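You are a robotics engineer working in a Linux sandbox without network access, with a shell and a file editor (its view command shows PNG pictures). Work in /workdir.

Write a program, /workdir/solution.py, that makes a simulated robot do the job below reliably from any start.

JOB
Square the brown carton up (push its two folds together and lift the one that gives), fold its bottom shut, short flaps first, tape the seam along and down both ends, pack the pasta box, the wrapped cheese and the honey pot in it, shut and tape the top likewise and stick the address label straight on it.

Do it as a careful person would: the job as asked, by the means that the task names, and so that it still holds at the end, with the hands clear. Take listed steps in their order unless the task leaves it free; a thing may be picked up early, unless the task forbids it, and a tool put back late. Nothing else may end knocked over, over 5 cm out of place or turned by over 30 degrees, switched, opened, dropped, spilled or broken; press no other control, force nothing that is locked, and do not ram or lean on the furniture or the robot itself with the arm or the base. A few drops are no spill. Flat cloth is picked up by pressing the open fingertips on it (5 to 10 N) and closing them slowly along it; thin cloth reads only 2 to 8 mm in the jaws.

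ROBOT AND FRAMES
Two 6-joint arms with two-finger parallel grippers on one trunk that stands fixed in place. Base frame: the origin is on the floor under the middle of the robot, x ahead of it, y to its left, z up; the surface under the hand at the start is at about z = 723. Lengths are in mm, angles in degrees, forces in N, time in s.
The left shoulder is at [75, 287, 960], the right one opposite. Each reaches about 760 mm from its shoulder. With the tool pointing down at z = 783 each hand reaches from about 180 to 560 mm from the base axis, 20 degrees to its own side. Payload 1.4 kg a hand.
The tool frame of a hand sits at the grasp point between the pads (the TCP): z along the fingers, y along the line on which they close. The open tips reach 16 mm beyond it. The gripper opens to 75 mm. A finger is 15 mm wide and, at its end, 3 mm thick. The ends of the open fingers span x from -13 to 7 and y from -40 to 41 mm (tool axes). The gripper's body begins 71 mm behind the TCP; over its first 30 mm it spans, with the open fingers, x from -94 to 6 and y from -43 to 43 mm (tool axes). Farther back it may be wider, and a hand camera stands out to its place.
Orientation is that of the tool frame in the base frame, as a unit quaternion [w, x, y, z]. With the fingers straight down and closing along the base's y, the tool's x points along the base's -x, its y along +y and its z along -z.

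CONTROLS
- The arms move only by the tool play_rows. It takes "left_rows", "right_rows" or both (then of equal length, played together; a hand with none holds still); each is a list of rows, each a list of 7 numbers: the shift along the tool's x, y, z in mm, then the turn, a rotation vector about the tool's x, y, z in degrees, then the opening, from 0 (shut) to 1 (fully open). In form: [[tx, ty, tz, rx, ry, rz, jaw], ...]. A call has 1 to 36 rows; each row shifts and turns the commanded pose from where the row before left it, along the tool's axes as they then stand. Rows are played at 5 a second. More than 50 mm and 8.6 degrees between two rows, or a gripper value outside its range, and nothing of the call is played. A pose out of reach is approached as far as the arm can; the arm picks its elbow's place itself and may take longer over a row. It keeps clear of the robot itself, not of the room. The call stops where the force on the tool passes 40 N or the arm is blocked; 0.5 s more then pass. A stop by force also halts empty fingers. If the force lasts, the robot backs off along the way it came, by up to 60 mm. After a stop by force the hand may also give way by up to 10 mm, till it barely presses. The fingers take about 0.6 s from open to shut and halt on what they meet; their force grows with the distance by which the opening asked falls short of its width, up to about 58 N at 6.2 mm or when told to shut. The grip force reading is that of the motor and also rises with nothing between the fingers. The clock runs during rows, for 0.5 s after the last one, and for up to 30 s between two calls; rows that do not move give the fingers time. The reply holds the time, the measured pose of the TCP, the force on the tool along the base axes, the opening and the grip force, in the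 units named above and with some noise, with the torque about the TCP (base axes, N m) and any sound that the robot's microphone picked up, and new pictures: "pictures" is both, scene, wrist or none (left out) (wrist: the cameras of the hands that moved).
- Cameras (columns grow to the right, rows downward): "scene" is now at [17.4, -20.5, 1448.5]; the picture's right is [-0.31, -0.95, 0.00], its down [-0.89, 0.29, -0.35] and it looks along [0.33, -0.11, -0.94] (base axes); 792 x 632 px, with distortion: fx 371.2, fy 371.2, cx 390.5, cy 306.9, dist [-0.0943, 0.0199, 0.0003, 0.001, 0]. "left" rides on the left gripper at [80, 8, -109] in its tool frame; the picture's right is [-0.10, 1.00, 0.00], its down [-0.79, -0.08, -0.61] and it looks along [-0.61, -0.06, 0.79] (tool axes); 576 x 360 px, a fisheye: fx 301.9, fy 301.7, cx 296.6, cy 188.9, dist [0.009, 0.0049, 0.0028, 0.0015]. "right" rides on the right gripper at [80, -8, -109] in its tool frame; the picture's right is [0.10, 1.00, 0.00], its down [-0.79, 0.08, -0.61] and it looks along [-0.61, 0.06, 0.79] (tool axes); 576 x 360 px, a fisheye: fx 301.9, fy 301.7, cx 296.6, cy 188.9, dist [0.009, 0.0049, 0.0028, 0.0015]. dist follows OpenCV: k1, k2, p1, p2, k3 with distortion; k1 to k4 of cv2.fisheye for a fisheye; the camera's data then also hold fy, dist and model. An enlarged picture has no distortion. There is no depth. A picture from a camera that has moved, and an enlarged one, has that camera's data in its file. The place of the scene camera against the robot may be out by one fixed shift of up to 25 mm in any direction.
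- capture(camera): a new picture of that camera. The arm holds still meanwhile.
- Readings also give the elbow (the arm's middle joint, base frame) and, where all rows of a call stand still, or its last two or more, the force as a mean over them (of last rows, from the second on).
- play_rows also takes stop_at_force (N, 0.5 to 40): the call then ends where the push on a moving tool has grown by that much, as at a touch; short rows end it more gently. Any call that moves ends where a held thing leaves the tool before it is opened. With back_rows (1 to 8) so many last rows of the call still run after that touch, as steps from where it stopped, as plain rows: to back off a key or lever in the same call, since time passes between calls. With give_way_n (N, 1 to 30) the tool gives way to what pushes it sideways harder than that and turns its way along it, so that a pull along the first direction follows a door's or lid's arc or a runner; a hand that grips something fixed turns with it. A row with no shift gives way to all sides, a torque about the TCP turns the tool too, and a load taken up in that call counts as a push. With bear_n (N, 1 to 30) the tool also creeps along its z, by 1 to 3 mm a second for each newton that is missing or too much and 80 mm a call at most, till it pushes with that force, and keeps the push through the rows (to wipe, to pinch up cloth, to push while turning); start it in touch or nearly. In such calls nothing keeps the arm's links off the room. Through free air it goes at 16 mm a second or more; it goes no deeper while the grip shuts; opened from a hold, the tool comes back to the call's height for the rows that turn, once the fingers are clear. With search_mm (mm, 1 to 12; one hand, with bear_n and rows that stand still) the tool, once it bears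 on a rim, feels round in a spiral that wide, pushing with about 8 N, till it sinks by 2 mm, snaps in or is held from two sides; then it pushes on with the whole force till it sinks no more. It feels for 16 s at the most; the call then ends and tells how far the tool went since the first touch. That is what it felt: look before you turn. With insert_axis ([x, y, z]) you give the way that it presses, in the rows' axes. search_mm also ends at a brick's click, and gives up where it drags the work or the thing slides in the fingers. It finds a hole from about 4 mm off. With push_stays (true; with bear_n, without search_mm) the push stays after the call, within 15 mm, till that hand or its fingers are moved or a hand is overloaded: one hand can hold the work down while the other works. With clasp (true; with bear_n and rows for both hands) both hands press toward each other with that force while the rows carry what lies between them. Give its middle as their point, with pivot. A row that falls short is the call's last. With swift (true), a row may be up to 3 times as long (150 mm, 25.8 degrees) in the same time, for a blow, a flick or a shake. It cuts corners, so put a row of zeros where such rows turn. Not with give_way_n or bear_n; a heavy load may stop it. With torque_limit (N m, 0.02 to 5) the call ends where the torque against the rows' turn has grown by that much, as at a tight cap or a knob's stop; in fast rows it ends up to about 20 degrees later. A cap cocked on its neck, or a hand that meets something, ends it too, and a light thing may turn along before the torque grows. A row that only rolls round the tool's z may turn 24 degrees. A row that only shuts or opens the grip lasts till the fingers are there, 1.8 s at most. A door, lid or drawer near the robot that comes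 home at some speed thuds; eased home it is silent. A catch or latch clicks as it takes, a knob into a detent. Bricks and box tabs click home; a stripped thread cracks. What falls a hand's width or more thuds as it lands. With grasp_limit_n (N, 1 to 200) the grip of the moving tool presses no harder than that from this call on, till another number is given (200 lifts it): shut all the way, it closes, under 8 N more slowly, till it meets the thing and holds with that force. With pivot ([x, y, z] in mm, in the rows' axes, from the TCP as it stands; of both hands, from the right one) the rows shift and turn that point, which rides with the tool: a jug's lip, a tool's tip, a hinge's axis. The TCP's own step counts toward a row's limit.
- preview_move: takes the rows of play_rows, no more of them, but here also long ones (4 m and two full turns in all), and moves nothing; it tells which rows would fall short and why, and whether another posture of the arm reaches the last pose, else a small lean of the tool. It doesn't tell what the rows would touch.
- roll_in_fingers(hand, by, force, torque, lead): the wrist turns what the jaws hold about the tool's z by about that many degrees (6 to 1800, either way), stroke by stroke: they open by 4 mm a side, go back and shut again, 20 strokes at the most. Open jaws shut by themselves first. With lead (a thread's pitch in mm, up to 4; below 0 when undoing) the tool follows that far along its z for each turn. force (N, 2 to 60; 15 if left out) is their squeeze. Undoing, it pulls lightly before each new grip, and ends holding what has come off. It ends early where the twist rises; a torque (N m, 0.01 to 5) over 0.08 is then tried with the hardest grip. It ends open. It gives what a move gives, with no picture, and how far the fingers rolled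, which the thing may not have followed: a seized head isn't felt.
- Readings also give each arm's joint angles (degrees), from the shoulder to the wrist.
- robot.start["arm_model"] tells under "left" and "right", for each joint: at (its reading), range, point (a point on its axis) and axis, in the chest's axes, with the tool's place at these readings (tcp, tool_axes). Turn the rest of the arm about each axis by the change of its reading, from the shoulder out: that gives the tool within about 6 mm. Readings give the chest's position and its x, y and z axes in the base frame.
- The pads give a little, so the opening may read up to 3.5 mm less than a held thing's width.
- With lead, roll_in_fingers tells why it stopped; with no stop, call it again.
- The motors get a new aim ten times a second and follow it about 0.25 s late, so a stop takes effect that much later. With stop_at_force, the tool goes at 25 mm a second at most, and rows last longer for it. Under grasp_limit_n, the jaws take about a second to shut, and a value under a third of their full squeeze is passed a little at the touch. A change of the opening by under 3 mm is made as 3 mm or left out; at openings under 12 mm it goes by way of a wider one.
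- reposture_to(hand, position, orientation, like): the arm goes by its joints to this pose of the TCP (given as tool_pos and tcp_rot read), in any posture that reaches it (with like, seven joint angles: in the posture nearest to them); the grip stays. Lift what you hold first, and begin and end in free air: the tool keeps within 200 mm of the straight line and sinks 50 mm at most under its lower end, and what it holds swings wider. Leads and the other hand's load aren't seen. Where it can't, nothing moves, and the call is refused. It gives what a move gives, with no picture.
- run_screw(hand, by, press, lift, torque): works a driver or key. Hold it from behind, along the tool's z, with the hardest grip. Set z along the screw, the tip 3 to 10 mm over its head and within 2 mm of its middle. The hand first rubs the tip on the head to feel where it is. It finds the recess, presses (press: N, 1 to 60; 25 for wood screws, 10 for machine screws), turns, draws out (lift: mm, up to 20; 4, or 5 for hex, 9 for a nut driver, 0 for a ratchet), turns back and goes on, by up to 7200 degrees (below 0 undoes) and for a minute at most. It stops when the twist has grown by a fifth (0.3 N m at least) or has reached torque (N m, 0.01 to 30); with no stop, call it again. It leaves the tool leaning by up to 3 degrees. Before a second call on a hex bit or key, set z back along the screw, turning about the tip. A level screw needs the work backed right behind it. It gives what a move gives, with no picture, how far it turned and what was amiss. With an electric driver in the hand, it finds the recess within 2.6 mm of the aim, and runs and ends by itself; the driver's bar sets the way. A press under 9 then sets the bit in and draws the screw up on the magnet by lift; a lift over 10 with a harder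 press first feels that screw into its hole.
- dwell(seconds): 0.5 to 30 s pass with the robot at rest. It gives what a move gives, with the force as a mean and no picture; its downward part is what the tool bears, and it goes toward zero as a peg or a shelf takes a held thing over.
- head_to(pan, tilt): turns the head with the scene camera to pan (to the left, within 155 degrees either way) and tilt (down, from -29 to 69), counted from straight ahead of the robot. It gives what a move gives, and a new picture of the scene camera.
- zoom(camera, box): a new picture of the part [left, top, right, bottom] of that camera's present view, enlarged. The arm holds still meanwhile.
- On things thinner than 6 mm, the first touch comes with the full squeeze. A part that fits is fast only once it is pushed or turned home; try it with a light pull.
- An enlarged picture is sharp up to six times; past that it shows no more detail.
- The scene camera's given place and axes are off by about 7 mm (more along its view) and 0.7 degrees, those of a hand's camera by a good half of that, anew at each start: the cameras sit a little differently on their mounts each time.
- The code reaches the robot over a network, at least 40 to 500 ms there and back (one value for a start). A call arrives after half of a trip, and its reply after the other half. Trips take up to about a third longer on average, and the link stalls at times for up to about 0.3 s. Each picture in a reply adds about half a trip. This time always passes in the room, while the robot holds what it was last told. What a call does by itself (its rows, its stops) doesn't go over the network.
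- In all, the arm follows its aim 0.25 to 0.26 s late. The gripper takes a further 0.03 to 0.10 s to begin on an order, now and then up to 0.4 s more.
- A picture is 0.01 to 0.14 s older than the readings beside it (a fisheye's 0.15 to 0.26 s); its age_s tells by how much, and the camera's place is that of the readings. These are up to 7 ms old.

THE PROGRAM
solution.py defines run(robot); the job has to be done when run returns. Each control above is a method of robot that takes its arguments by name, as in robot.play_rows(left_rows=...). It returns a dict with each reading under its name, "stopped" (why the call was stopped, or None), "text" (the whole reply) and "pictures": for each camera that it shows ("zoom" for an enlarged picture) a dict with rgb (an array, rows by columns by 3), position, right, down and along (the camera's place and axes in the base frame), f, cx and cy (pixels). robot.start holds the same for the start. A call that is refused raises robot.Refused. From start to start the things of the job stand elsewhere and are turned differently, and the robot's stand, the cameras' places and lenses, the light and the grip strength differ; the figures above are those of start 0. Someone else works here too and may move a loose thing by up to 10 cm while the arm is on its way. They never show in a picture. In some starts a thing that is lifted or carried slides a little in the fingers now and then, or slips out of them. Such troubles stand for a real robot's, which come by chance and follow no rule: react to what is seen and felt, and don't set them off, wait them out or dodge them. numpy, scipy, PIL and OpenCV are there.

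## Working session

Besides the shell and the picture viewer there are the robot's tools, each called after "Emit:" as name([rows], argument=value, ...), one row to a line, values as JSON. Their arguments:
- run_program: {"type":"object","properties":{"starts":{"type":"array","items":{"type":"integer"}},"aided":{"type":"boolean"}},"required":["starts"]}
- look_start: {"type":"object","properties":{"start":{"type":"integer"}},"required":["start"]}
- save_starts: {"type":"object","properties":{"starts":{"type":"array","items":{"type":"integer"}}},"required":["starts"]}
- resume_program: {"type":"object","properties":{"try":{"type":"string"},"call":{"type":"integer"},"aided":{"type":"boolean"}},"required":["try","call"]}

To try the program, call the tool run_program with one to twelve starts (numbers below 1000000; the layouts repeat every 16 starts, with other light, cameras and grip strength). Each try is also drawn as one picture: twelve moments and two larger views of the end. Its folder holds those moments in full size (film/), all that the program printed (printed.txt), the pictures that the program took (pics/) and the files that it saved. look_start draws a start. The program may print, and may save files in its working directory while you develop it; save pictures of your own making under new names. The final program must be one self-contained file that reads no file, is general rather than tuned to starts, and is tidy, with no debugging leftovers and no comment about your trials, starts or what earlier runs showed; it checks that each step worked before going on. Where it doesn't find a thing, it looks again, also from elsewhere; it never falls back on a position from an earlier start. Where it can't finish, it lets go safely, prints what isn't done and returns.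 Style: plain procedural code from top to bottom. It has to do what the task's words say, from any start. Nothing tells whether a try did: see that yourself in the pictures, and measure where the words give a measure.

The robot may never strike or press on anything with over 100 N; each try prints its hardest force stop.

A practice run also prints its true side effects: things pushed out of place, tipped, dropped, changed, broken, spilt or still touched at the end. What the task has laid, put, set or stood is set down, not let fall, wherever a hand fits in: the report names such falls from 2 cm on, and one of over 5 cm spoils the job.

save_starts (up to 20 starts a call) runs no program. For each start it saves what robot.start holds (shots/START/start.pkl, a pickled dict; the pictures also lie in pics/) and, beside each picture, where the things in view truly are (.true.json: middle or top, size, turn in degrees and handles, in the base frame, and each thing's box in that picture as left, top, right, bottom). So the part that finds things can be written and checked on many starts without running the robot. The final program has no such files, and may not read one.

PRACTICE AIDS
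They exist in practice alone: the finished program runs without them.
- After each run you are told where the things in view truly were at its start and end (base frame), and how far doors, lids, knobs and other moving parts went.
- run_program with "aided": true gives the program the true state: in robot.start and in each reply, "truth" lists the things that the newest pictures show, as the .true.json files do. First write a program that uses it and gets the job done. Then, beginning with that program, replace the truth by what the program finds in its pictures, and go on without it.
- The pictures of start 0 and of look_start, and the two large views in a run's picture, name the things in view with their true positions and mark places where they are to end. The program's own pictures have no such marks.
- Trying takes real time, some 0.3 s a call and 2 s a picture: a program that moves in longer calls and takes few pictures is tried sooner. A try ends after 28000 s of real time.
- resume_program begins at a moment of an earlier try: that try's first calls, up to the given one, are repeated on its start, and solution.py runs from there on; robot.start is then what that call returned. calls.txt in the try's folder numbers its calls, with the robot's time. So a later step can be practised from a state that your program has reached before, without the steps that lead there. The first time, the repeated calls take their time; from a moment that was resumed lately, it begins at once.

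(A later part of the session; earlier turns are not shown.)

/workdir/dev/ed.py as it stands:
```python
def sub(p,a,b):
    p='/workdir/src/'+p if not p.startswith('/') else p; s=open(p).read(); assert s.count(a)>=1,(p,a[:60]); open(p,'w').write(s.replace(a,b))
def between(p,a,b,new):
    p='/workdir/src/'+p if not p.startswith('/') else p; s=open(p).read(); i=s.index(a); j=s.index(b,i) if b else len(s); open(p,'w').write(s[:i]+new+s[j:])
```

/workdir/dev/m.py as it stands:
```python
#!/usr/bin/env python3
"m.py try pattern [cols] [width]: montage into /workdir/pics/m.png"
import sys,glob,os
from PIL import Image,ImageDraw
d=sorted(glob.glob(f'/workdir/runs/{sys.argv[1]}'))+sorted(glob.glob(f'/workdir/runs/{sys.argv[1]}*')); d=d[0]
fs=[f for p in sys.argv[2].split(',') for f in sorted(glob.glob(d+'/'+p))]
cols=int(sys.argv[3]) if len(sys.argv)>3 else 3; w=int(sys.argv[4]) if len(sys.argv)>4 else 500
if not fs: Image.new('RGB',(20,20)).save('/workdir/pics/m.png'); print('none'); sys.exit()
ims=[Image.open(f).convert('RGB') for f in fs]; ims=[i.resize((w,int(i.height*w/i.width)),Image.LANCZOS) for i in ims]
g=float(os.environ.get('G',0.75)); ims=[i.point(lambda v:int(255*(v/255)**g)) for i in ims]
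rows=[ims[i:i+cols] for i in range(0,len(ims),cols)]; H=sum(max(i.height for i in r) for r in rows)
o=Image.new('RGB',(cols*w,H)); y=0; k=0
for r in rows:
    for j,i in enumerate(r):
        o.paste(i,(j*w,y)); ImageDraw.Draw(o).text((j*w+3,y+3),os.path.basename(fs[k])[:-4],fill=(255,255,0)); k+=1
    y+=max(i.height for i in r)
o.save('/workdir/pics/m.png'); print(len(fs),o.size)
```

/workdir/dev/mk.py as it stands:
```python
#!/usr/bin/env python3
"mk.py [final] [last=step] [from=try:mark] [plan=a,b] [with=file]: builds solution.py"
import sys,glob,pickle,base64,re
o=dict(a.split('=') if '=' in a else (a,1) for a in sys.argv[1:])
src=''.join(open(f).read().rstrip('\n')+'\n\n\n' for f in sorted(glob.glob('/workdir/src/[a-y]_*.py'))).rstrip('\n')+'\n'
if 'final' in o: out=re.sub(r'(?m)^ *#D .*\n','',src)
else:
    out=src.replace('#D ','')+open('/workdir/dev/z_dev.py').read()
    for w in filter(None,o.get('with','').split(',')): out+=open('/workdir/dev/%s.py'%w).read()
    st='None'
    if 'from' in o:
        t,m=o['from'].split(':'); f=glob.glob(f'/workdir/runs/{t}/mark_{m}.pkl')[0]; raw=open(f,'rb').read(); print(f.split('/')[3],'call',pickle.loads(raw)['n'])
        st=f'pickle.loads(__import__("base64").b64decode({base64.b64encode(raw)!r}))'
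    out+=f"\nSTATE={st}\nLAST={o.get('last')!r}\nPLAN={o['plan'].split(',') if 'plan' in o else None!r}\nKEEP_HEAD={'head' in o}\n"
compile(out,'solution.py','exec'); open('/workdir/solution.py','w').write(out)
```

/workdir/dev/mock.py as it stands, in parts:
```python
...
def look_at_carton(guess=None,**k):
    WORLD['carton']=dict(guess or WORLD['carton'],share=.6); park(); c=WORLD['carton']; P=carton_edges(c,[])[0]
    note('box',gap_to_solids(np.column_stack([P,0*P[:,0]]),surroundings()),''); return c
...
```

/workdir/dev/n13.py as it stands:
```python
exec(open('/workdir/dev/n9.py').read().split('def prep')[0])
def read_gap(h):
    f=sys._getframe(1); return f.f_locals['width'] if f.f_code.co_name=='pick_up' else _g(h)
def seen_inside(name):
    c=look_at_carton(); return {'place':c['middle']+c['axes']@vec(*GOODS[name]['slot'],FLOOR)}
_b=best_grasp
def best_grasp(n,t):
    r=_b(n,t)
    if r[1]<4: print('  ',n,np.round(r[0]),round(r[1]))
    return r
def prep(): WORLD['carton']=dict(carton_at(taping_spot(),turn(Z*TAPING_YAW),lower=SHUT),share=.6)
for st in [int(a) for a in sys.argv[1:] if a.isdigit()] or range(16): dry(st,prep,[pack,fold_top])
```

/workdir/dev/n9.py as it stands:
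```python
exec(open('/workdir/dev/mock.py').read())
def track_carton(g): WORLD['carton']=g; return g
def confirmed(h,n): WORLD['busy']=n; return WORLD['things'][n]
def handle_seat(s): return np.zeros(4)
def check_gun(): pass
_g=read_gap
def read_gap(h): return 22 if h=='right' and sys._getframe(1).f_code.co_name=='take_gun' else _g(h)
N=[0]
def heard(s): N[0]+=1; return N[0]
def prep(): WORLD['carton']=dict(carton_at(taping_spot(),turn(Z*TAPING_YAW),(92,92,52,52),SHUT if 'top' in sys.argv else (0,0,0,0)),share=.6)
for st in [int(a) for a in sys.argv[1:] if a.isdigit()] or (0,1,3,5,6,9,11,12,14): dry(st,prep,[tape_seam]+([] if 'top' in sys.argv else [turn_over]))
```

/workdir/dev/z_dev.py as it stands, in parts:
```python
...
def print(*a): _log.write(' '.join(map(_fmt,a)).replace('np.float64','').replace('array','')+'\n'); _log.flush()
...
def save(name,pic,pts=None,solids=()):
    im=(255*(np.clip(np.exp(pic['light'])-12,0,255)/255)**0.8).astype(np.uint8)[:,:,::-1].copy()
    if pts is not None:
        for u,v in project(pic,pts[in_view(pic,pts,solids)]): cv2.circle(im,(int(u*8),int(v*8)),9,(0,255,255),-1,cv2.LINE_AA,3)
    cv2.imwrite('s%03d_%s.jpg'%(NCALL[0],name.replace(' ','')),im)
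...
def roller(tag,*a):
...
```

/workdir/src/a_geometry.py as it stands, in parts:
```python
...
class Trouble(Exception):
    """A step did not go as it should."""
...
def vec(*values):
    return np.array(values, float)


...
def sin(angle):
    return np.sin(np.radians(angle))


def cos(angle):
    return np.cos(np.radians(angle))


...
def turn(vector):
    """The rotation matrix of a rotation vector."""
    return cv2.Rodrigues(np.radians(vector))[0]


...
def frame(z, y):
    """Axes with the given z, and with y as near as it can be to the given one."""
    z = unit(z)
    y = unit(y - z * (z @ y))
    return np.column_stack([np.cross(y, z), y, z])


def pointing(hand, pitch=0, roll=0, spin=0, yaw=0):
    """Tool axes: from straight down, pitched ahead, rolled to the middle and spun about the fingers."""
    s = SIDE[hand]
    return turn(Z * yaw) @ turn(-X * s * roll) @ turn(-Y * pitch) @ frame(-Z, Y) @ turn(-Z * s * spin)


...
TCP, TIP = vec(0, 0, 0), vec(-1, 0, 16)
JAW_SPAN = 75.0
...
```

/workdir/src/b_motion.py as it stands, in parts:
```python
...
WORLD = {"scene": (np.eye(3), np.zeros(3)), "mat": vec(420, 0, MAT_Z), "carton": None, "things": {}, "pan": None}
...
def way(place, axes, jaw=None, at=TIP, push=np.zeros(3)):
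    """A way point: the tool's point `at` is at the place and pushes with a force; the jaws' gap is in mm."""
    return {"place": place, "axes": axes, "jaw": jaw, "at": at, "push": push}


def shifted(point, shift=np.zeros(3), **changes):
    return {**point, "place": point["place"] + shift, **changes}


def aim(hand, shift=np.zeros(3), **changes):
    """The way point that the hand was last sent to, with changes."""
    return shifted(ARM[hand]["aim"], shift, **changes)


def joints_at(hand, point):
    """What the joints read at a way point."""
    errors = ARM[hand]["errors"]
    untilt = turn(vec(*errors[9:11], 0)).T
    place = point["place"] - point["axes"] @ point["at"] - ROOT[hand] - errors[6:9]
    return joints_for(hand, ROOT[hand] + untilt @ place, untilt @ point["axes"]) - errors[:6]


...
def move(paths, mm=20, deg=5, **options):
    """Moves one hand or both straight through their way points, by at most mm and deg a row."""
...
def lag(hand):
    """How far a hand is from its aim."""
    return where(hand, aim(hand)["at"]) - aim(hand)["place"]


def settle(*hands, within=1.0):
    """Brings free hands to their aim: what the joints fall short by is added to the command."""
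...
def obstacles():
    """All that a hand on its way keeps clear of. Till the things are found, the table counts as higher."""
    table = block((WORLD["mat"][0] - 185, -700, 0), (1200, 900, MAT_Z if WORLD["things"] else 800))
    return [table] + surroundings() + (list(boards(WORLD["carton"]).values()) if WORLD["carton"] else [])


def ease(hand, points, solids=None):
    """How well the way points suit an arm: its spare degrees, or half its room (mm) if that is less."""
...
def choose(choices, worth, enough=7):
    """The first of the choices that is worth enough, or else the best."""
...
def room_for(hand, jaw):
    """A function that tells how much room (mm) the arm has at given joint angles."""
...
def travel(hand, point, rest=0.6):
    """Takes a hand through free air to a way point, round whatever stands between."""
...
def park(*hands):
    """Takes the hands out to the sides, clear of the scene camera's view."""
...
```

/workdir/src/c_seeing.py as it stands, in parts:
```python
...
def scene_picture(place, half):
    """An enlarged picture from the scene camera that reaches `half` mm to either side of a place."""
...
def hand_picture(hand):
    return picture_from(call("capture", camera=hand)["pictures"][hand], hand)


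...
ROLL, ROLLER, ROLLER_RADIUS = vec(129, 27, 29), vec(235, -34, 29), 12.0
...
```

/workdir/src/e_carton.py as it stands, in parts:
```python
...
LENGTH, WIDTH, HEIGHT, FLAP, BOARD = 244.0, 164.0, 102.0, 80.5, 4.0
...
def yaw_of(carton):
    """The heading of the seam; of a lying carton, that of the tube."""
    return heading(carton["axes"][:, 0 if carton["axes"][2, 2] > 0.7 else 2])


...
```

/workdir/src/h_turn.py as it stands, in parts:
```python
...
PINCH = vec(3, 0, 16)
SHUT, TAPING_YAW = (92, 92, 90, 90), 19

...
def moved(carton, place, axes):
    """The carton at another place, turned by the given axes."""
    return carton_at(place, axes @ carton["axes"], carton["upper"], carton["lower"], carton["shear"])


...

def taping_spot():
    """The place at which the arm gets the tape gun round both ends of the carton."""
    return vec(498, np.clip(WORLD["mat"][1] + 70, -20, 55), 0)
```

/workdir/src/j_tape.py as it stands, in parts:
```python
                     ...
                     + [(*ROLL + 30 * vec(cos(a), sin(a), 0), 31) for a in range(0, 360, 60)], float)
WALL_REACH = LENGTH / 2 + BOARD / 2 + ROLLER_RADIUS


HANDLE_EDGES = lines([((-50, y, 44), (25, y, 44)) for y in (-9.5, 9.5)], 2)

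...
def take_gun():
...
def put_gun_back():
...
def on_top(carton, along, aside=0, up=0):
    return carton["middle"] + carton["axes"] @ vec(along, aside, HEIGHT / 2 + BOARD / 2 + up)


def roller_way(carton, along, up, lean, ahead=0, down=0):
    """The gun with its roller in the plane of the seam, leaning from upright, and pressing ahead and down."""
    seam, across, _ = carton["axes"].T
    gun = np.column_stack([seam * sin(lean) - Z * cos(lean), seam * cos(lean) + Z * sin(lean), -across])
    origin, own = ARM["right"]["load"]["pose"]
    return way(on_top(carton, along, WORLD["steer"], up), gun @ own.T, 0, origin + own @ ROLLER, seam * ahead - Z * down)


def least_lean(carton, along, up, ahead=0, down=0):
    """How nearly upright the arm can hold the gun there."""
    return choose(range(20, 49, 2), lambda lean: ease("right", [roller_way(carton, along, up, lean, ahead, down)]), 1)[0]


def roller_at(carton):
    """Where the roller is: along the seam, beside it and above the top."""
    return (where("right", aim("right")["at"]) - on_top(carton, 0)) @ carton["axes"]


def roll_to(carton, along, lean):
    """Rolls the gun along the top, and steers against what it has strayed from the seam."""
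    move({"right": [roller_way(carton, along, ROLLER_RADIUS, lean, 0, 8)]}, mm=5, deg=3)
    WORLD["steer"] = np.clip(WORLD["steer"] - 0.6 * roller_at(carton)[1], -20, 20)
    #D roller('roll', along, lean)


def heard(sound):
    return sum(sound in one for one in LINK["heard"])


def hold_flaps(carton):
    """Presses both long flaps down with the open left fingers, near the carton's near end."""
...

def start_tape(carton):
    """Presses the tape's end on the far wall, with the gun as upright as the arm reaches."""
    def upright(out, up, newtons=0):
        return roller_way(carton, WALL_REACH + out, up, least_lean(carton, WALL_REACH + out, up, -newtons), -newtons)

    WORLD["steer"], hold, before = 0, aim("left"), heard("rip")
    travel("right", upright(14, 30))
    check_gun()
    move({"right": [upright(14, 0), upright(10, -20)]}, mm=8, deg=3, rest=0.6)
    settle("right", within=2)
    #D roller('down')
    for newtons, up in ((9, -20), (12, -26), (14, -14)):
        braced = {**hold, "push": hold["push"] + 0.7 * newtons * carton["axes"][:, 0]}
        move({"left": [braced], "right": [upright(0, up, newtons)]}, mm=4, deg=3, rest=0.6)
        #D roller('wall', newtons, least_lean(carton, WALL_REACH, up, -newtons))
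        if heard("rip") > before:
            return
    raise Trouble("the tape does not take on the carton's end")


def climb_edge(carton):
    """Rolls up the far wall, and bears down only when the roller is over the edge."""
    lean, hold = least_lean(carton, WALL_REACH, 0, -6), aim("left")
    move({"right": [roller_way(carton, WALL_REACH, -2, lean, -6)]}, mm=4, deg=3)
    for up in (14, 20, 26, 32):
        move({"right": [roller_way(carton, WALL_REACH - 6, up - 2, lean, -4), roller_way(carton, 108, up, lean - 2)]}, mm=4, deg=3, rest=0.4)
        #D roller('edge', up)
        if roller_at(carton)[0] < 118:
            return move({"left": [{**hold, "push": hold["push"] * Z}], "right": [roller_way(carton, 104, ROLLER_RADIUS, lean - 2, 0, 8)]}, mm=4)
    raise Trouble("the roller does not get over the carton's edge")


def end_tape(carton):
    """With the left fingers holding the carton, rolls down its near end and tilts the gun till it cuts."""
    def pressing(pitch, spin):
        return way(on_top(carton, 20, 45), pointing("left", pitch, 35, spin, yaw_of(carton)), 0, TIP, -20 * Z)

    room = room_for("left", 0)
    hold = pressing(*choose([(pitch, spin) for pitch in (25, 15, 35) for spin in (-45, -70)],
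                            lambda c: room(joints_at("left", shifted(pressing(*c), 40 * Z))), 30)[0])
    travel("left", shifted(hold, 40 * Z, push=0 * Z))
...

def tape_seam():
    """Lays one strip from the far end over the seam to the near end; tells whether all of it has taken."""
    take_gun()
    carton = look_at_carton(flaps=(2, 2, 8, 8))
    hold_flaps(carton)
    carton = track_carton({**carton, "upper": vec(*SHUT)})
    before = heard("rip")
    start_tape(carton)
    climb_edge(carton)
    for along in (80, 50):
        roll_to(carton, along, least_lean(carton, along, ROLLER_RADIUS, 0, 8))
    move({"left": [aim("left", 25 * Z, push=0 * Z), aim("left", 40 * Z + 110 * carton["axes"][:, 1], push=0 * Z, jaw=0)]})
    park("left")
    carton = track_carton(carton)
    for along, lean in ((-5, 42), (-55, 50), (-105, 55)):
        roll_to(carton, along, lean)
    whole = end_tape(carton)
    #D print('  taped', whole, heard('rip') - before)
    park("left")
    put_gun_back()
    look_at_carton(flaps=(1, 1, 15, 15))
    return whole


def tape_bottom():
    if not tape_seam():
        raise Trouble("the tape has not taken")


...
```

```bash
cd /workdir && python3 - <<'E'
exec(open('dev/ed.py').read())
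between('j_tape.py','''    move({"right": [upright(14, 0), upright(10, -20)]}''','def climb_edge','''    for newtons, deepest in ((10, 18), (13, 26)):
        move({"left": [hold] * 2, "right": [upright(14, 0), upright(12, -deepest)]}, mm=8, deg=3, rest=0.6)
        settle("right", within=2)
        braced = {**hold, "push": hold["push"] + 0.7 * newtons * carton["axes"][:, 0]}
        for up in range(-deepest, 0, 4):
            move({"left": [braced], "right": [upright(0, up, newtons)]}, mm=4, deg=3, rest=0.4)
            #D roller('wall', newtons, up)
            if heard("rip") > before:
                return
            if roller_at(carton)[0] < 100:
                break
        move({"left": [hold], "right": [upright(0, 25)]}, mm=6)
        move({"right": [upright(14, 25)]})
    raise Trouble("the tape does not take on the carton's end")


''')
between('j_tape.py','def tape_seam','def tape_bottom','''def lay_strip():
    """Lays one strip from the far end over the seam to the near end; tells whether all of it has taken."""
    carton, before = WORLD["carton"], heard("rip")
    start_tape(carton)
    climb_edge(carton)
    for along in (80, 50):
        roll_to(carton, along, least_lean(carton, along, ROLLER_RADIUS, 0, 8))
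    move({"left": [aim("left", 25 * Z, push=0 * Z), aim("left", 40 * Z + 110 * carton["axes"][:, 1], push=0 * Z, jaw=0)]})
    park("left")
    carton = track_carton(carton)
    for along, lean in ((-5, 42), (-55, 50), (-105, 55)):
        roll_to(carton, along, lean)
    whole = end_tape(carton)
    #D print('  taped', whole, heard('rip') - before)
    return whole


def tape_seam():
    take_gun()
    hold_flaps(look_at_carton(flaps=(2, 2, 8, 8)))
    track_carton({**WORLD["carton"], "upper": vec(*SHUT)})
    whole = lay_strip()
    park("left")
    put_gun_back()
    look_at_carton(flaps=(1, 1, 15, 15))
    return whole


''')
E
cat > dev/x2.py <<'E'
_ll=least_lean
def least_lean(carton,along,*a,**k): return max(_ll(carton,along,*a,**k),44 if along>120 else 0)
def ex4(): park('left'); put_gun_back(); look_at_carton(flaps=(1, 1, 15, 15))
E
python3 dev/mk.py from=081_start12:ex1 plan=lay_strip,ex4 with=x2
```

```text
081_start12 call 193
```

Emit:
resume_program(try="081_start12", call=193, aided=true)

```text
start 12: the program ran to its end; ended at 593 s after 62 calls; force stops 0; side effects: none; picture: runs/082_start12/film.png
truly, at the start (base frame, mm): brown carton middle [450.0, 67.0, 725.0], turned -87.0 degrees; pasta box middle [507.0, 426.0, 750.0], turned 89.0 degrees; brown carton inside top [406.0, 65.0, 806.0], turned -87.0 degrees; wrapped cheese middle [390.0, 324.0, 740.0], turned -136.0 degrees; honey pot middle [480.0, -476.0, 751.0], turned -87.0 degrees; address label middle [664.0, 313.0, 795.0], turned -95.0 degrees; brown carton left bottom flap middle [361.0, 102.0, 731.0], turned to 0.0 degrees (shut 90.0, open 0.0); brown carton left wall middle [448.0, 107.0, 731.0], turned to 2.0 degrees (shut 90.0, open 0.0); brown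 carton front bottom flap middle [359.0, 62.0, 725.0], turned to 0.0 degrees (shut 90.0, open 0.0); brown carton back bottom flap middle [368.0, -97.0, 734.0], turned to 0.0 degrees (shut 90.0, open 0.0); brown carton left top flap middle [535.0, 112.0, 731.0], turned to 0.0 degrees (shut 90.0, open 0.0); brown carton back wall middle [459.0, -92.0, 734.0], turned to 178.0 degrees (shut 90.0, open 0.0); brown carton front top flap middle [541.0, 72.0, 725.0], turned to 0.0 degrees (shut 90.0, open 0.0); brown carton back top flap middle [550.0, -88.0, 734.0], turned to 0.0 degrees (shut 90.0, open 0.0); label feeder middle [689.0, 310.0, 757.0], turned -95.0 degrees; red tape gun middle [489.0, -322.0, 749.0], turned 0.0 degrees
truly, at the end (base frame, mm): brown carton middle [396.0, 106.0, 854.0], turned -155.0 degrees; pasta box middle [507.0, 426.0, 750.0], turned 89.0 degrees; brown carton inside top [431.0, 33.0, 899.0], turned -155.0 degrees; wrapped cheese middle [390.0, 324.0, 740.0], turned -136.0 degrees; honey pot middle [480.0, -476.0, 751.0], turned -87.0 degrees; address label middle [664.0, 313.0, 795.0], turned -95.0 degrees; red tape gun middle [492.0, -322.0, 749.0], turned 0.0 degrees
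truly, parts that move: brown carton left bottom flap turns from 90 (shut) to 0 (open) degrees: 0 at the start, 0 to 98.1 on the way, 98.1 at the end; brown carton left wall turns from 90 (shut) to 0 (open) degrees: 2 at the start, 2 to 88.7 on the way, 88.7 at the end; brown carton front bottom flap turns from 90 (shut) to 0 (open) degrees: 0 at the start, 0 to 90.6 on the way, 90.6 at the end; brown carton back bottom flap turns from 90 (shut) to 0 (open) degrees: 0 at the start, 0 to 90.8 on the way, 90.7 at the end; brown carton left top flap turns from 90 (shut) to 0 (open) degrees: 0 at the start, 0 to 0 on the way, -0 at the end; brown carton back wall turns from 90 (shut) to 0 (open) degrees: 178 at the start, 91.3 to 178 on the way, 91.3 at the end; brown carton front top flap turns from 90 (shut) to 0 (open) degrees: 0 at the start, -3.9 to 1.6 on the way, 1.6 at the end; brown carton back top flap turns from 90 (shut) to 0 (open) degrees: 0 at the start, 0 to 2.6 on the way, 1.6 at the end
```

```bash
cd /workdir && cat runs/082*/log.txt | cut -c1-170
```

```text
  inhand [-1.2 -1.5 -9.  -1.6] 0.54 76 21.8 ('true', ([ 32.5,   0.7, -20. ]), ([-82.7,  16.7,  45. ]))
  wall #201 10 -18 read [134.   5. -23.] true [141.  -1. -22.] rip 0 0 | [429.  24. 854.] yaw 22 88 B 98 99 90 91 T -0 0 1 2
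  wall #203 10 -14 read [132.   4. -20.] true [139.   1. -19.] rip 0 0 | [430.  24. 854.] yaw 22 88 B 98 99 90 91 T -0 0 1 2
  wall #205 10 -10 read [130.   5. -18.] true [135.  -0. -18.] rip 0 0 | [430.  24. 854.] yaw 22 88 B 98 99 90 91 T -0 0 1 2
  wall #207 10 -6 read [128.   6. -16.] true [134.   1. -16.] rip 0 0 | [430.  24. 854.] yaw 22 88 B 98 99 90 91 T -0 0 1 2
  wall #209 10 -2 read [128.   6. -14.] true [135.   0. -13.] rip 1 0 | [429.  24. 854.] yaw 22 89 B 98 99 90 91 T -0 0 1 2
  edge #212 14 read [109.   8.  14.] true [110.   7.  11.] rip 1 0 | [430.  24. 854.] yaw 22 89 B 98 100 90 91 T -0 0 0 2
  roll #215 80 22 read [102.   2.   9.] true [103.   0.   9.] rip 2 0 | [430.  24. 854.] yaw 22 89 B 98 103 91 91 T -0 0 0 2
  roll #217 50 20 read [67.  3.  9.] true [69.  5. 10.] rip 3 0 | [430.  24. 854.] yaw 22 89 B 98 103 91 91 T -0 0 0 2
  track 0.60 183 [ 1.9 -1.9  0. ] -0.7 | [431.  22. 854.] 21 [430.  24. 854.] yaw 22
  roll #222 -5 42 read [-3.  1.  6.] true [-1. -1. 10.] rip 5 0 | [430.  24. 854.] yaw 22 89 B 98 103 91 91 T -0 0 0 2
  roll #224 -55 50 read [-54.  -2.   5.] true [-50.  -3.  10.] rip 6 0 | [430.  24. 854.] yaw 22 89 B 98 103 91 91 T -0 0 0 2
  roll #226 -105 55 read [-104.   -4.    4.] true [-100.   -6.    9.] rip 7 0 | [428.  24. 856.] yaw 22 89 B 98 103 91 91 T -0 0 0 2
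  corner #230 read [-130.   -5.    2.] true [-117.   -3.   15.] rip 9 0 | [431.  19. 854.] yaw 22 89 B 98 103 91 91 T -0 0 -4 2
  TEXT 231 heard: snap
  wall #232 9 read [-87. -18.  11.] true [-87. -18.  10.] rip 9 1 | [431.  19. 854.] yaw 22 89 B 98 102 91 91 T -0 0 -4 2
  wall #234 12 read [-80. -30.  13.] true [-81. -27.  11.] rip 9 1 | [431.  19. 854.] yaw 22 89 B 98 102 91 91 T -0 0 -4 2
  wall #236 15 read [-67. -39.  30.] true [-69. -36.  27.] rip 9 1 | [431.  19. 854.] yaw 22 89 B 98 102 91 91 T -0 0 -4 2
  cut #238 44 read [-60. -23.  12.] true [-61. -21.  10.] rip 9 1 | [431.  19. 854.] yaw 22 89 B 98 102 91 91 T -0 0 -4 2
  taped True 10
MARK lay_strip 242 t 560
  TEXT 244 heard: snap
  gun down [ 2. -2. -0.] [-2.  1.  5.]
  carton #253 [431.  31. 854.] yaw 25 sh 3 [ 92.  92. 123.  59.] 0.61 0.61 | [428.  29. 854.] yaw 26 wall 89 B 98 101 91 91 T -0 0 2 2
MARK ex4 254 t 590
END
```

```bash
cd /workdir && ls runs/082_start12/*.jpg; python3 dev/m.py 082_start12 "s2*carton.jpg" 1 800; grep -n "heard" -r dev/t4*.py dev/lib.py | head -5 | cut -c1-200; grep -h -o "heard: .*" -r runs/*/printed.txt runs/*/log.txt 2>/dev/null | cut -c1-80 | sort | uniq -c | sort -rn | head -20
```

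```text
runs/082_start12/s195_inhand.jpg
runs/082_start12/s253_carton.jpg
1 (800, 638)
     10 heard: snap
     10 heard: rip
      3 heard: rip, rip
      1 heard: rip, rip, rip
```

View /workdir/pics/m.png

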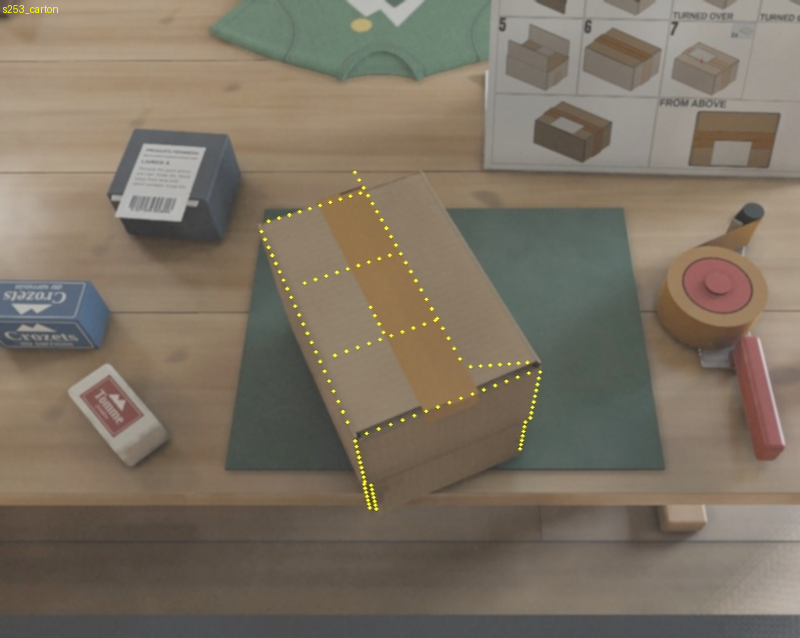

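```bash
cd /workdir && cat > dev/x3.py <<'E'
def ends():
    c=WORLD['carton']; park()
    save('near',scene_picture(on_top(c,-122,0,-20),70))
    P=on_top(c,124,0,-25)
    # left camera from beyond the far end
    best=None
    for d in (150,120):
      for az in (30,45,60):
        for el in (20,35,50):
          for sp in range(-180,180,30):
            v=turn(Z*(yaw_of(c)+az))@vec(cos(el),0,sin(el))
            for tilt in (0,25):
              cam=turn(Z*0); A=frame(-v,Z)@turn(Z*sp)@turn(Y*(38-tilt))
              w=way(P+v*d,A,0,vec(80,8,-109)); e=ease('left',[w],obstacles())
              if e>4 and (best is None or (cos(az)*cos(el),e)>best[0]): best=((cos(az)*cos(el),e),w)
    print('  view',best and best[0])
    if best: travel('left',best[1],rest=1); save('far',hand_picture('left')); park()
def leaflet():
    save('leaf',scene_picture(vec(790,-180,780),110))
E
python3 dev/mk.py from=082_start12:ex4 plan=ends,leaflet with=x3
```

```text
082_start12 call 254
```

Emit:
resume_program(try="082_start12", call=254)

```text
start 12: the program ran to its end; ended at 612 s after 9 calls; force stops 0; side effects: none; picture: runs/083_start12/film.png
truly, at the start (base frame, mm): brown carton middle [450.0, 67.0, 725.0], turned -87.0 degrees; pasta box middle [507.0, 426.0, 750.0], turned 89.0 degrees; brown carton inside top [406.0, 65.0, 806.0], turned -87.0 degrees; wrapped cheese middle [390.0, 324.0, 740.0], turned -136.0 degrees; honey pot middle [480.0, -476.0, 751.0], turned -87.0 degrees; address label middle [664.0, 313.0, 795.0], turned -95.0 degrees; brown carton left bottom flap middle [361.0, 102.0, 731.0], turned to 0.0 degrees (shut 90.0, open 0.0); brown carton left wall middle [448.0, 107.0, 731.0], turned to 2.0 degrees (shut 90.0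, open 0.0); brown carton front bottom flap middle [359.0, 62.0, 725.0], turned to 0.0 degrees (shut 90.0, open 0.0); brown carton back bottom flap middle [368.0, -97.0, 734.0], turned to 0.0 degrees (shut 90.0, open 0.0); brown carton left top flap middle [535.0, 112.0, 731.0], turned to 0.0 degrees (shut 90.0, open 0.0); brown carton back wall middle [459.0, -92.0, 734.0], turned to 178.0 degrees (shut 90.0, open 0.0); brown carton front top flap middle [541.0, 72.0, 725.0], turned to 0.0 degrees (shut 90.0, open 0.0); brown carton back top flap middle [550.0, -88.0, 734.0], turned to 0.0 degrees (shut 90.0, open 0.0); label feeder middle [689.0, 310.0, 757.0], turned -95.0 degrees; red tape gun middle [489.0, -322.0, 749.0], turned 0.0 degrees
truly, at the end (base frame, mm): brown carton middle [396.0, 106.0, 854.0], turned -155.0 degrees; honey pot middle [480.0, -476.0, 751.0], turned -87.0 degrees; red tape gun middle [492.0, -322.0, 749.0], turned 0.0 degrees
truly, parts that move: brown carton left bottom flap turns from 90 (shut) to 0 (open) degrees: 0 at the start, 0 to 98.1 on the way, 98.1 at the end; brown carton left wall turns from 90 (shut) to 0 (open) degrees: 2 at the start, 2 to 88.7 on the way, 88.7 at the end; brown carton front bottom flap turns from 90 (shut) to 0 (open) degrees: 0 at the start, 0 to 90.6 on the way, 90.6 at the end; brown carton back bottom flap turns from 90 (shut) to 0 (open) degrees: 0 at the start, 0 to 90.8 on the way, 90.7 at the end; brown carton left top flap turns from 90 (shut) to 0 (open) degrees: 0 at the start, 0 to 0 on the way, -0 at the end; brown carton back wall turns from 90 (shut) to 0 (open) degrees: 178 at the start, 91.3 to 178 on the way, 91.3 at the end; brown carton front top flap turns from 90 (shut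) to 0 (open) degrees: 0 at the start, -3.9 to 1.6 on the way, 1.6 at the end; brown carton back top flap turns from 90 (shut) to 0 (open) degrees: 0 at the start, 0 to 0.7 on the way, 0.7 at the end
```

```bash
cd /workdir && cat runs/083*/log.txt | cut -c1-170; python3 dev/m.py 083_start12 "s*.jpg" 3 520
```

```text
  view ((0.4698463103929543), (8.781879080517763))
MARK ends 260 t 608
MARK leaflet 262 t 609
END
3 (1560, 414)
```

View /workdir/pics/m.png

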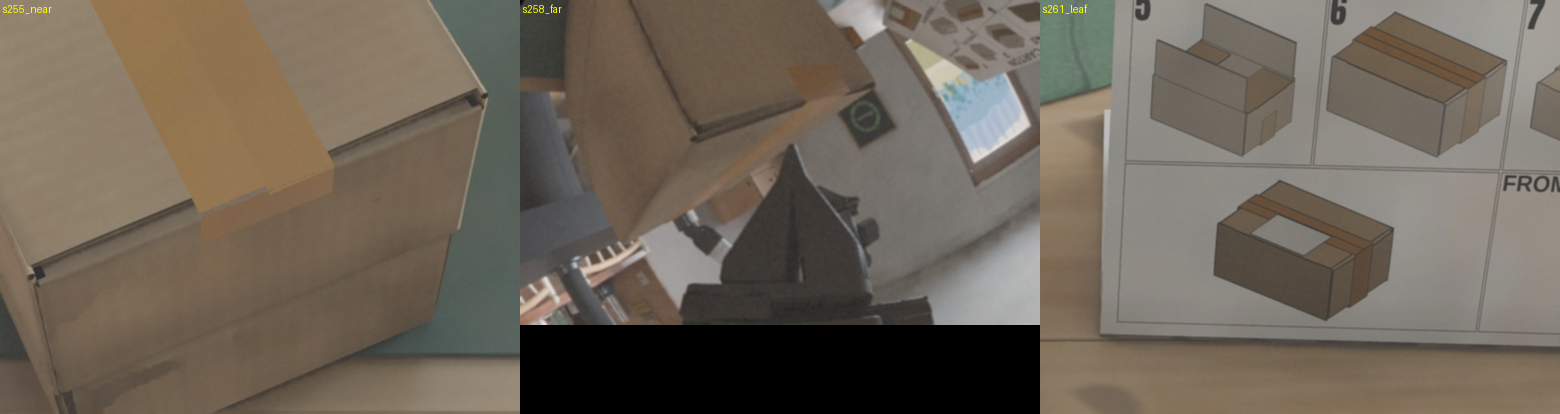

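```bash
cd /workdir && python3 - <<'E'
exec(open('dev/ed.py').read())
between('h_turn.py','def taping_spot',None,'''def taping_spot():
    """Where the carton is shut, and where the arm can hold the tape gun nearly upright at its far end."""
    x, y, _ = WORLD["mat"]
    return vec(np.clip(x - 85, 406, 425), np.clip(y + 45, -25, 30), 0)
''')
sub('h_turn.py','(92, 92, 90, 90), 19','(92, 92, 90, 90), 17')
between('j_tape.py','def start_tape','def tape_seam','''def start_tape(carton):
    """Presses the tape's end low on the far wall, with the gun as upright as the arm reaches, and rolls up to the edge."""
    def upright(out, up, newtons=0):
        return roller_way(carton, WALL_REACH + out, up, least_lean(carton, WALL_REACH + out, up, -newtons), -newtons)

    WORLD["steer"], hold = 0, aim("left")
    travel("right", upright(14, 30))
    for newtons in (11, 14):
        check_gun()
        before = heard("rip")
        deepest = min(42, ROLLER_RADIUS / np.tan(np.radians(least_lean(carton, WALL_REACH, -30, -newtons) - PLATE_SLANT)))
        move({"right": [upright(14, 0), upright(12, -deepest)]}, mm=8, deg=3, rest=0.6)
        settle("right", within=2)
        braced = {**hold, "push": hold["push"] + 0.7 * newtons * carton["axes"][:, 0]}
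        for up in np.linspace(-deepest, -4, 5):
            move({"left": [braced], "right": [upright(0, up, newtons)]}, mm=4, deg=3, rest=0.2)
            #D roller('wall', newtons, up, least_lean(carton, WALL_REACH, up, -newtons))
            if roller_at(carton)[2] > -8:
                break
        if heard("rip") > before:
            return
        move({"left": [hold] * 2, "right": [upright(10, -4), upright(14, 30)]}, mm=6)
    raise Trouble("the tape does not take on the carton's end")


def climb_edge(carton):
    """Rolls up over the far edge, and bears down only when the roller is over it."""
    lean, hold = least_lean(carton, WALL_REACH, 12), aim("left")
    for up in (14, 20, 26, 32):
        move({"right": [roller_way(carton, WALL_REACH - 4, up - 4, lean, -5), roller_way(carton, 108, up, lean)]}, mm=4, deg=3, rest=0.4)
        #D roller('edge', up)
        if roller_at(carton)[0] < 118:
            return move({"left": [{**hold, "push": hold["push"] * Z}], "right": [roller_way(carton, 100, ROLLER_RADIUS, lean, 0, 8)]}, mm=4)
    raise Trouble("the roller does not get over the carton's edge")


def push_under_roller(carton):
    """The left fingers push the carton ahead under the roller, to where the gun can get down its near end."""
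    def pushing(pitch, depth):
        return way(on_top(carton, -LENGTH / 2 - BOARD / 2, 0, -depth), pointing("left", pitch, yaw=yaw_of(carton)), JAW_SPAN, vec(-9, 0, 16))

    def ahead(distance):
        return moved(carton, carton["middle"] + seam * distance, np.eye(3))

    seam = carton["axes"][:, 0]
    start = pushing(*choose(((40, 40), (30, 30), (22, 22), (12, 16)), lambda c: ease("left", [shifted(pushing(*c), -15 * seam)]), 3)[0])
    behind, whole_way = shifted(start, -15 * seam), (515 - carton["middle"][0]) / seam[0]
    move({"left": [aim("left", 16 * Z, push=0 * Z), shifted(behind, (on_top(carton, 0)[2] + 16 - start["place"][2]) * Z), behind]}, mm=12)
    move({"left": [shifted(start, seam * distance, push=7 * seam - 2 * Z) for distance in (0, 30)]}, mm=6)
    roll_to(ahead(whole_way), 10, least_lean(ahead(whole_way), 10, ROLLER_RADIUS, 0, 8), left=[aim("left", seam * (whole_way - 30))])
    WORLD["carton"] = ahead(whole_way + lag("left") @ seam)
    move({"left": [aim("left", -20 * seam, push=0 * Z)]}, mm=10)
    move({"left": [aim("left", 40 * Z + 130 * carton["axes"][:, 1] - 30 * seam, jaw=0)]})
    park("left")
    return track_carton(WORLD["carton"])


def hold_top(carton):
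    """Holds the carton down with the left fingers, beside the tape."""
    def pressing(pitch, spin):
        return way(on_top(carton, 20, 45), pointing("left", pitch, 35, spin, yaw_of(carton)), 0, TIP, -20 * Z)

    room = room_for("left", 0)
    hold = pressing(*choose([(pitch, spin) for pitch in (25, 15, 35) for spin in (-45, -70)],
                            lambda c: room(joints_at("left", shifted(pressing(*c), 40 * Z))), 30)[0])
    travel("left", shifted(hold, 40 * Z, push=0 * Z))
    move({"left": [shifted(hold, 3 * Z, push=0 * Z), hold]}, mm=8)


def end_tape(carton):
    """Rolls off the near edge and down the wall, and tilts the gun till it cuts."""
    for along in range(-128, -160, -5):
        move({"right": [roller_way(carton, along, ROLLER_RADIUS, 55, 0, 7)]}, mm=3, rest=0.2)
        #D roller('corner', along)
        if roller_at(carton)[2] < -6:
            break
    move({"right": [roller_way(carton, -WALL_REACH - 4, -18, 57)]}, mm=4)
    cuts = heard("snap")
    for up in (-20, -32, -44, -54):
        move({"right": [roller_way(carton, -WALL_REACH, up, 57, 12)]}, mm=4, rest=0.2)
        #D roller('wall', up)
    for lean in (44, 38, 32, 26):
        move({"right": [roller_way(carton, -WALL_REACH, -56, lean, 10)]}, mm=4, deg=2, rest=0.4)
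        #D roller('cut', lean)
        if heard("snap") > cuts:
            break
    move({"right": [roller_way(carton, -WALL_REACH - 16, up, 42) for up in (-50, 0)]}, mm=10, deg=4)
    move({"right": [roller_way(carton, -WALL_REACH - 10, 45, 40)]}, mm=15)
    move({"left": [aim("left", 45 * Z, push=0 * Z)]}, mm=12)


def lay_strip():
    """Lays one strip from low on the far end over the seam to low on the near end."""
    carton = WORLD["carton"]
    start_tape(carton)
    climb_edge(carton)
    for along in (78, 55):
        roll_to(carton, along, least_lean(carton, along, ROLLER_RADIUS, 0, 8))
    carton = push_under_roller(carton)
    for along, lean in ((-25, 44), (-65, 50), (-108, 55)):
        roll_to(carton, along, lean)
    hold_top(carton)
    end_tape(carton)
    return True


''')
sub('j_tape.py','''def roll_to(carton, along, lean):''','def roll_to(carton, along, lean, **others):')
sub('j_tape.py','''ROLLER_RADIUS, lean, 0, 8)]}, mm=5, deg=3)''','''ROLLER_RADIUS, lean, 0, 8)], **others}, mm=5, deg=3)''')
sub('j_tape.py','range(20, 49, 2)','range(18, 49, 2)')
sub('j_tape.py','WALL_REACH = LENGTH / 2 + BOARD / 2 + ROLLER_RADIUS\n\n\n','WALL_REACH, PLATE_SLANT = LENGTH / 2 + BOARD / 2 + ROLLER_RADIUS, 8\n')
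sub('/workdir/dev/n9.py',"N=[0]\n","N=[0]\n_ra=roller_at\ndef roller_at(c): return _ra(c)-(20*Z if sys._getframe(1).f_code.co_name=='end_tape' else 0)\n")
E
python3 dev/n9.py d 0 1 3 6 11 12; python3 dev/n9.py d top 0 1 3 6 11 12; for a in "6" "12" "6 top" "12 top" 0; do python3 dev/n9.py v $a | grep least | awk '{printf "%s ",$2}'; echo; done;  python3 dev/n13.py d 0 1 3 6 11
```

```text
0 tape_seam:spare -8 take_gunr [ 305. -437.  746.] [-35.  18. 150. -14.  74. -31.]; tape_seam:room -2 travelr [ 870. -458.  425.] [ 516. -463.  859.   28.];
1 tape_seam:spare 2 start_taper [536.  20. 904.] [18. 50. 34. 86. 24. 99.]; tape_seam:room 0 travelr [ 895. -432.  425.] [ 563. -418.  859.   28.]; tape_seam:box -0 ;
3
6 tape_seam:spare 1 start_taper [536.  70. 904.] [ 23.  54.  27.  80.  24. 108.]; tape_seam:room -2 travelr [ 895. -408.  425.] [ 566. -372.  859.   28.];
11 tape_seam:spare 1 start_taper [536.  70. 904.] [ 23.  54.  27.  80.  24. 108.]; tape_seam:room 3 travelr [ 895. -358.  425.] [ 560. -265.  859.   28.]; tape_seam:box -2 ;
12
0 tape_seam:spare -8 take_gunr [ 305. -437.  746.] [-35.  18. 150. -14.  74. -31.]; tape_seam:room -2 travelr [ 870. -458.  425.] [ 516. -463.  859.   28.];
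1 tape_seam:spare 3 travelr [549.  24. 859.] [17. 58. 29. 70. 27. 90.]; tape_seam:room 0 travelr [ 895. -432.  425.] [ 563. -418.  859.   28.]; tape_seam:box -5 ;
3 tape_seam:spare 1 travelr [568.  74. 859.] [22. 60. 27. 59. 29. 98.];
6 tape_seam:room -2 travelr [ 895. -408.  425.] [ 567. -370.  862.   28.];
11 tape_seam:room 3 travelr [ 895. -358.  425.] [ 560. -265.  859.   28.]; tape_seam:box 2 ;
12 tape_seam:spare 1 travelr [568.  74. 859.] [22. 60. 27. 59. 29. 98.];
28 20 26 22 20 20 22 22 22 24 18 18 22 
32 24 28 26 24 24 24 26 26 28 18 18 22 
22 18 20 18 18 18 18 18 18 18 18 18 18 
24 18 22 20 18 18 20 20 20 22 18 18 18 
28 20 24 20 20 20 22 22 24 24 18 18 22 
   wrapped cheese [ 33.  -5. -24.] 2
0
1
3
6
11
```

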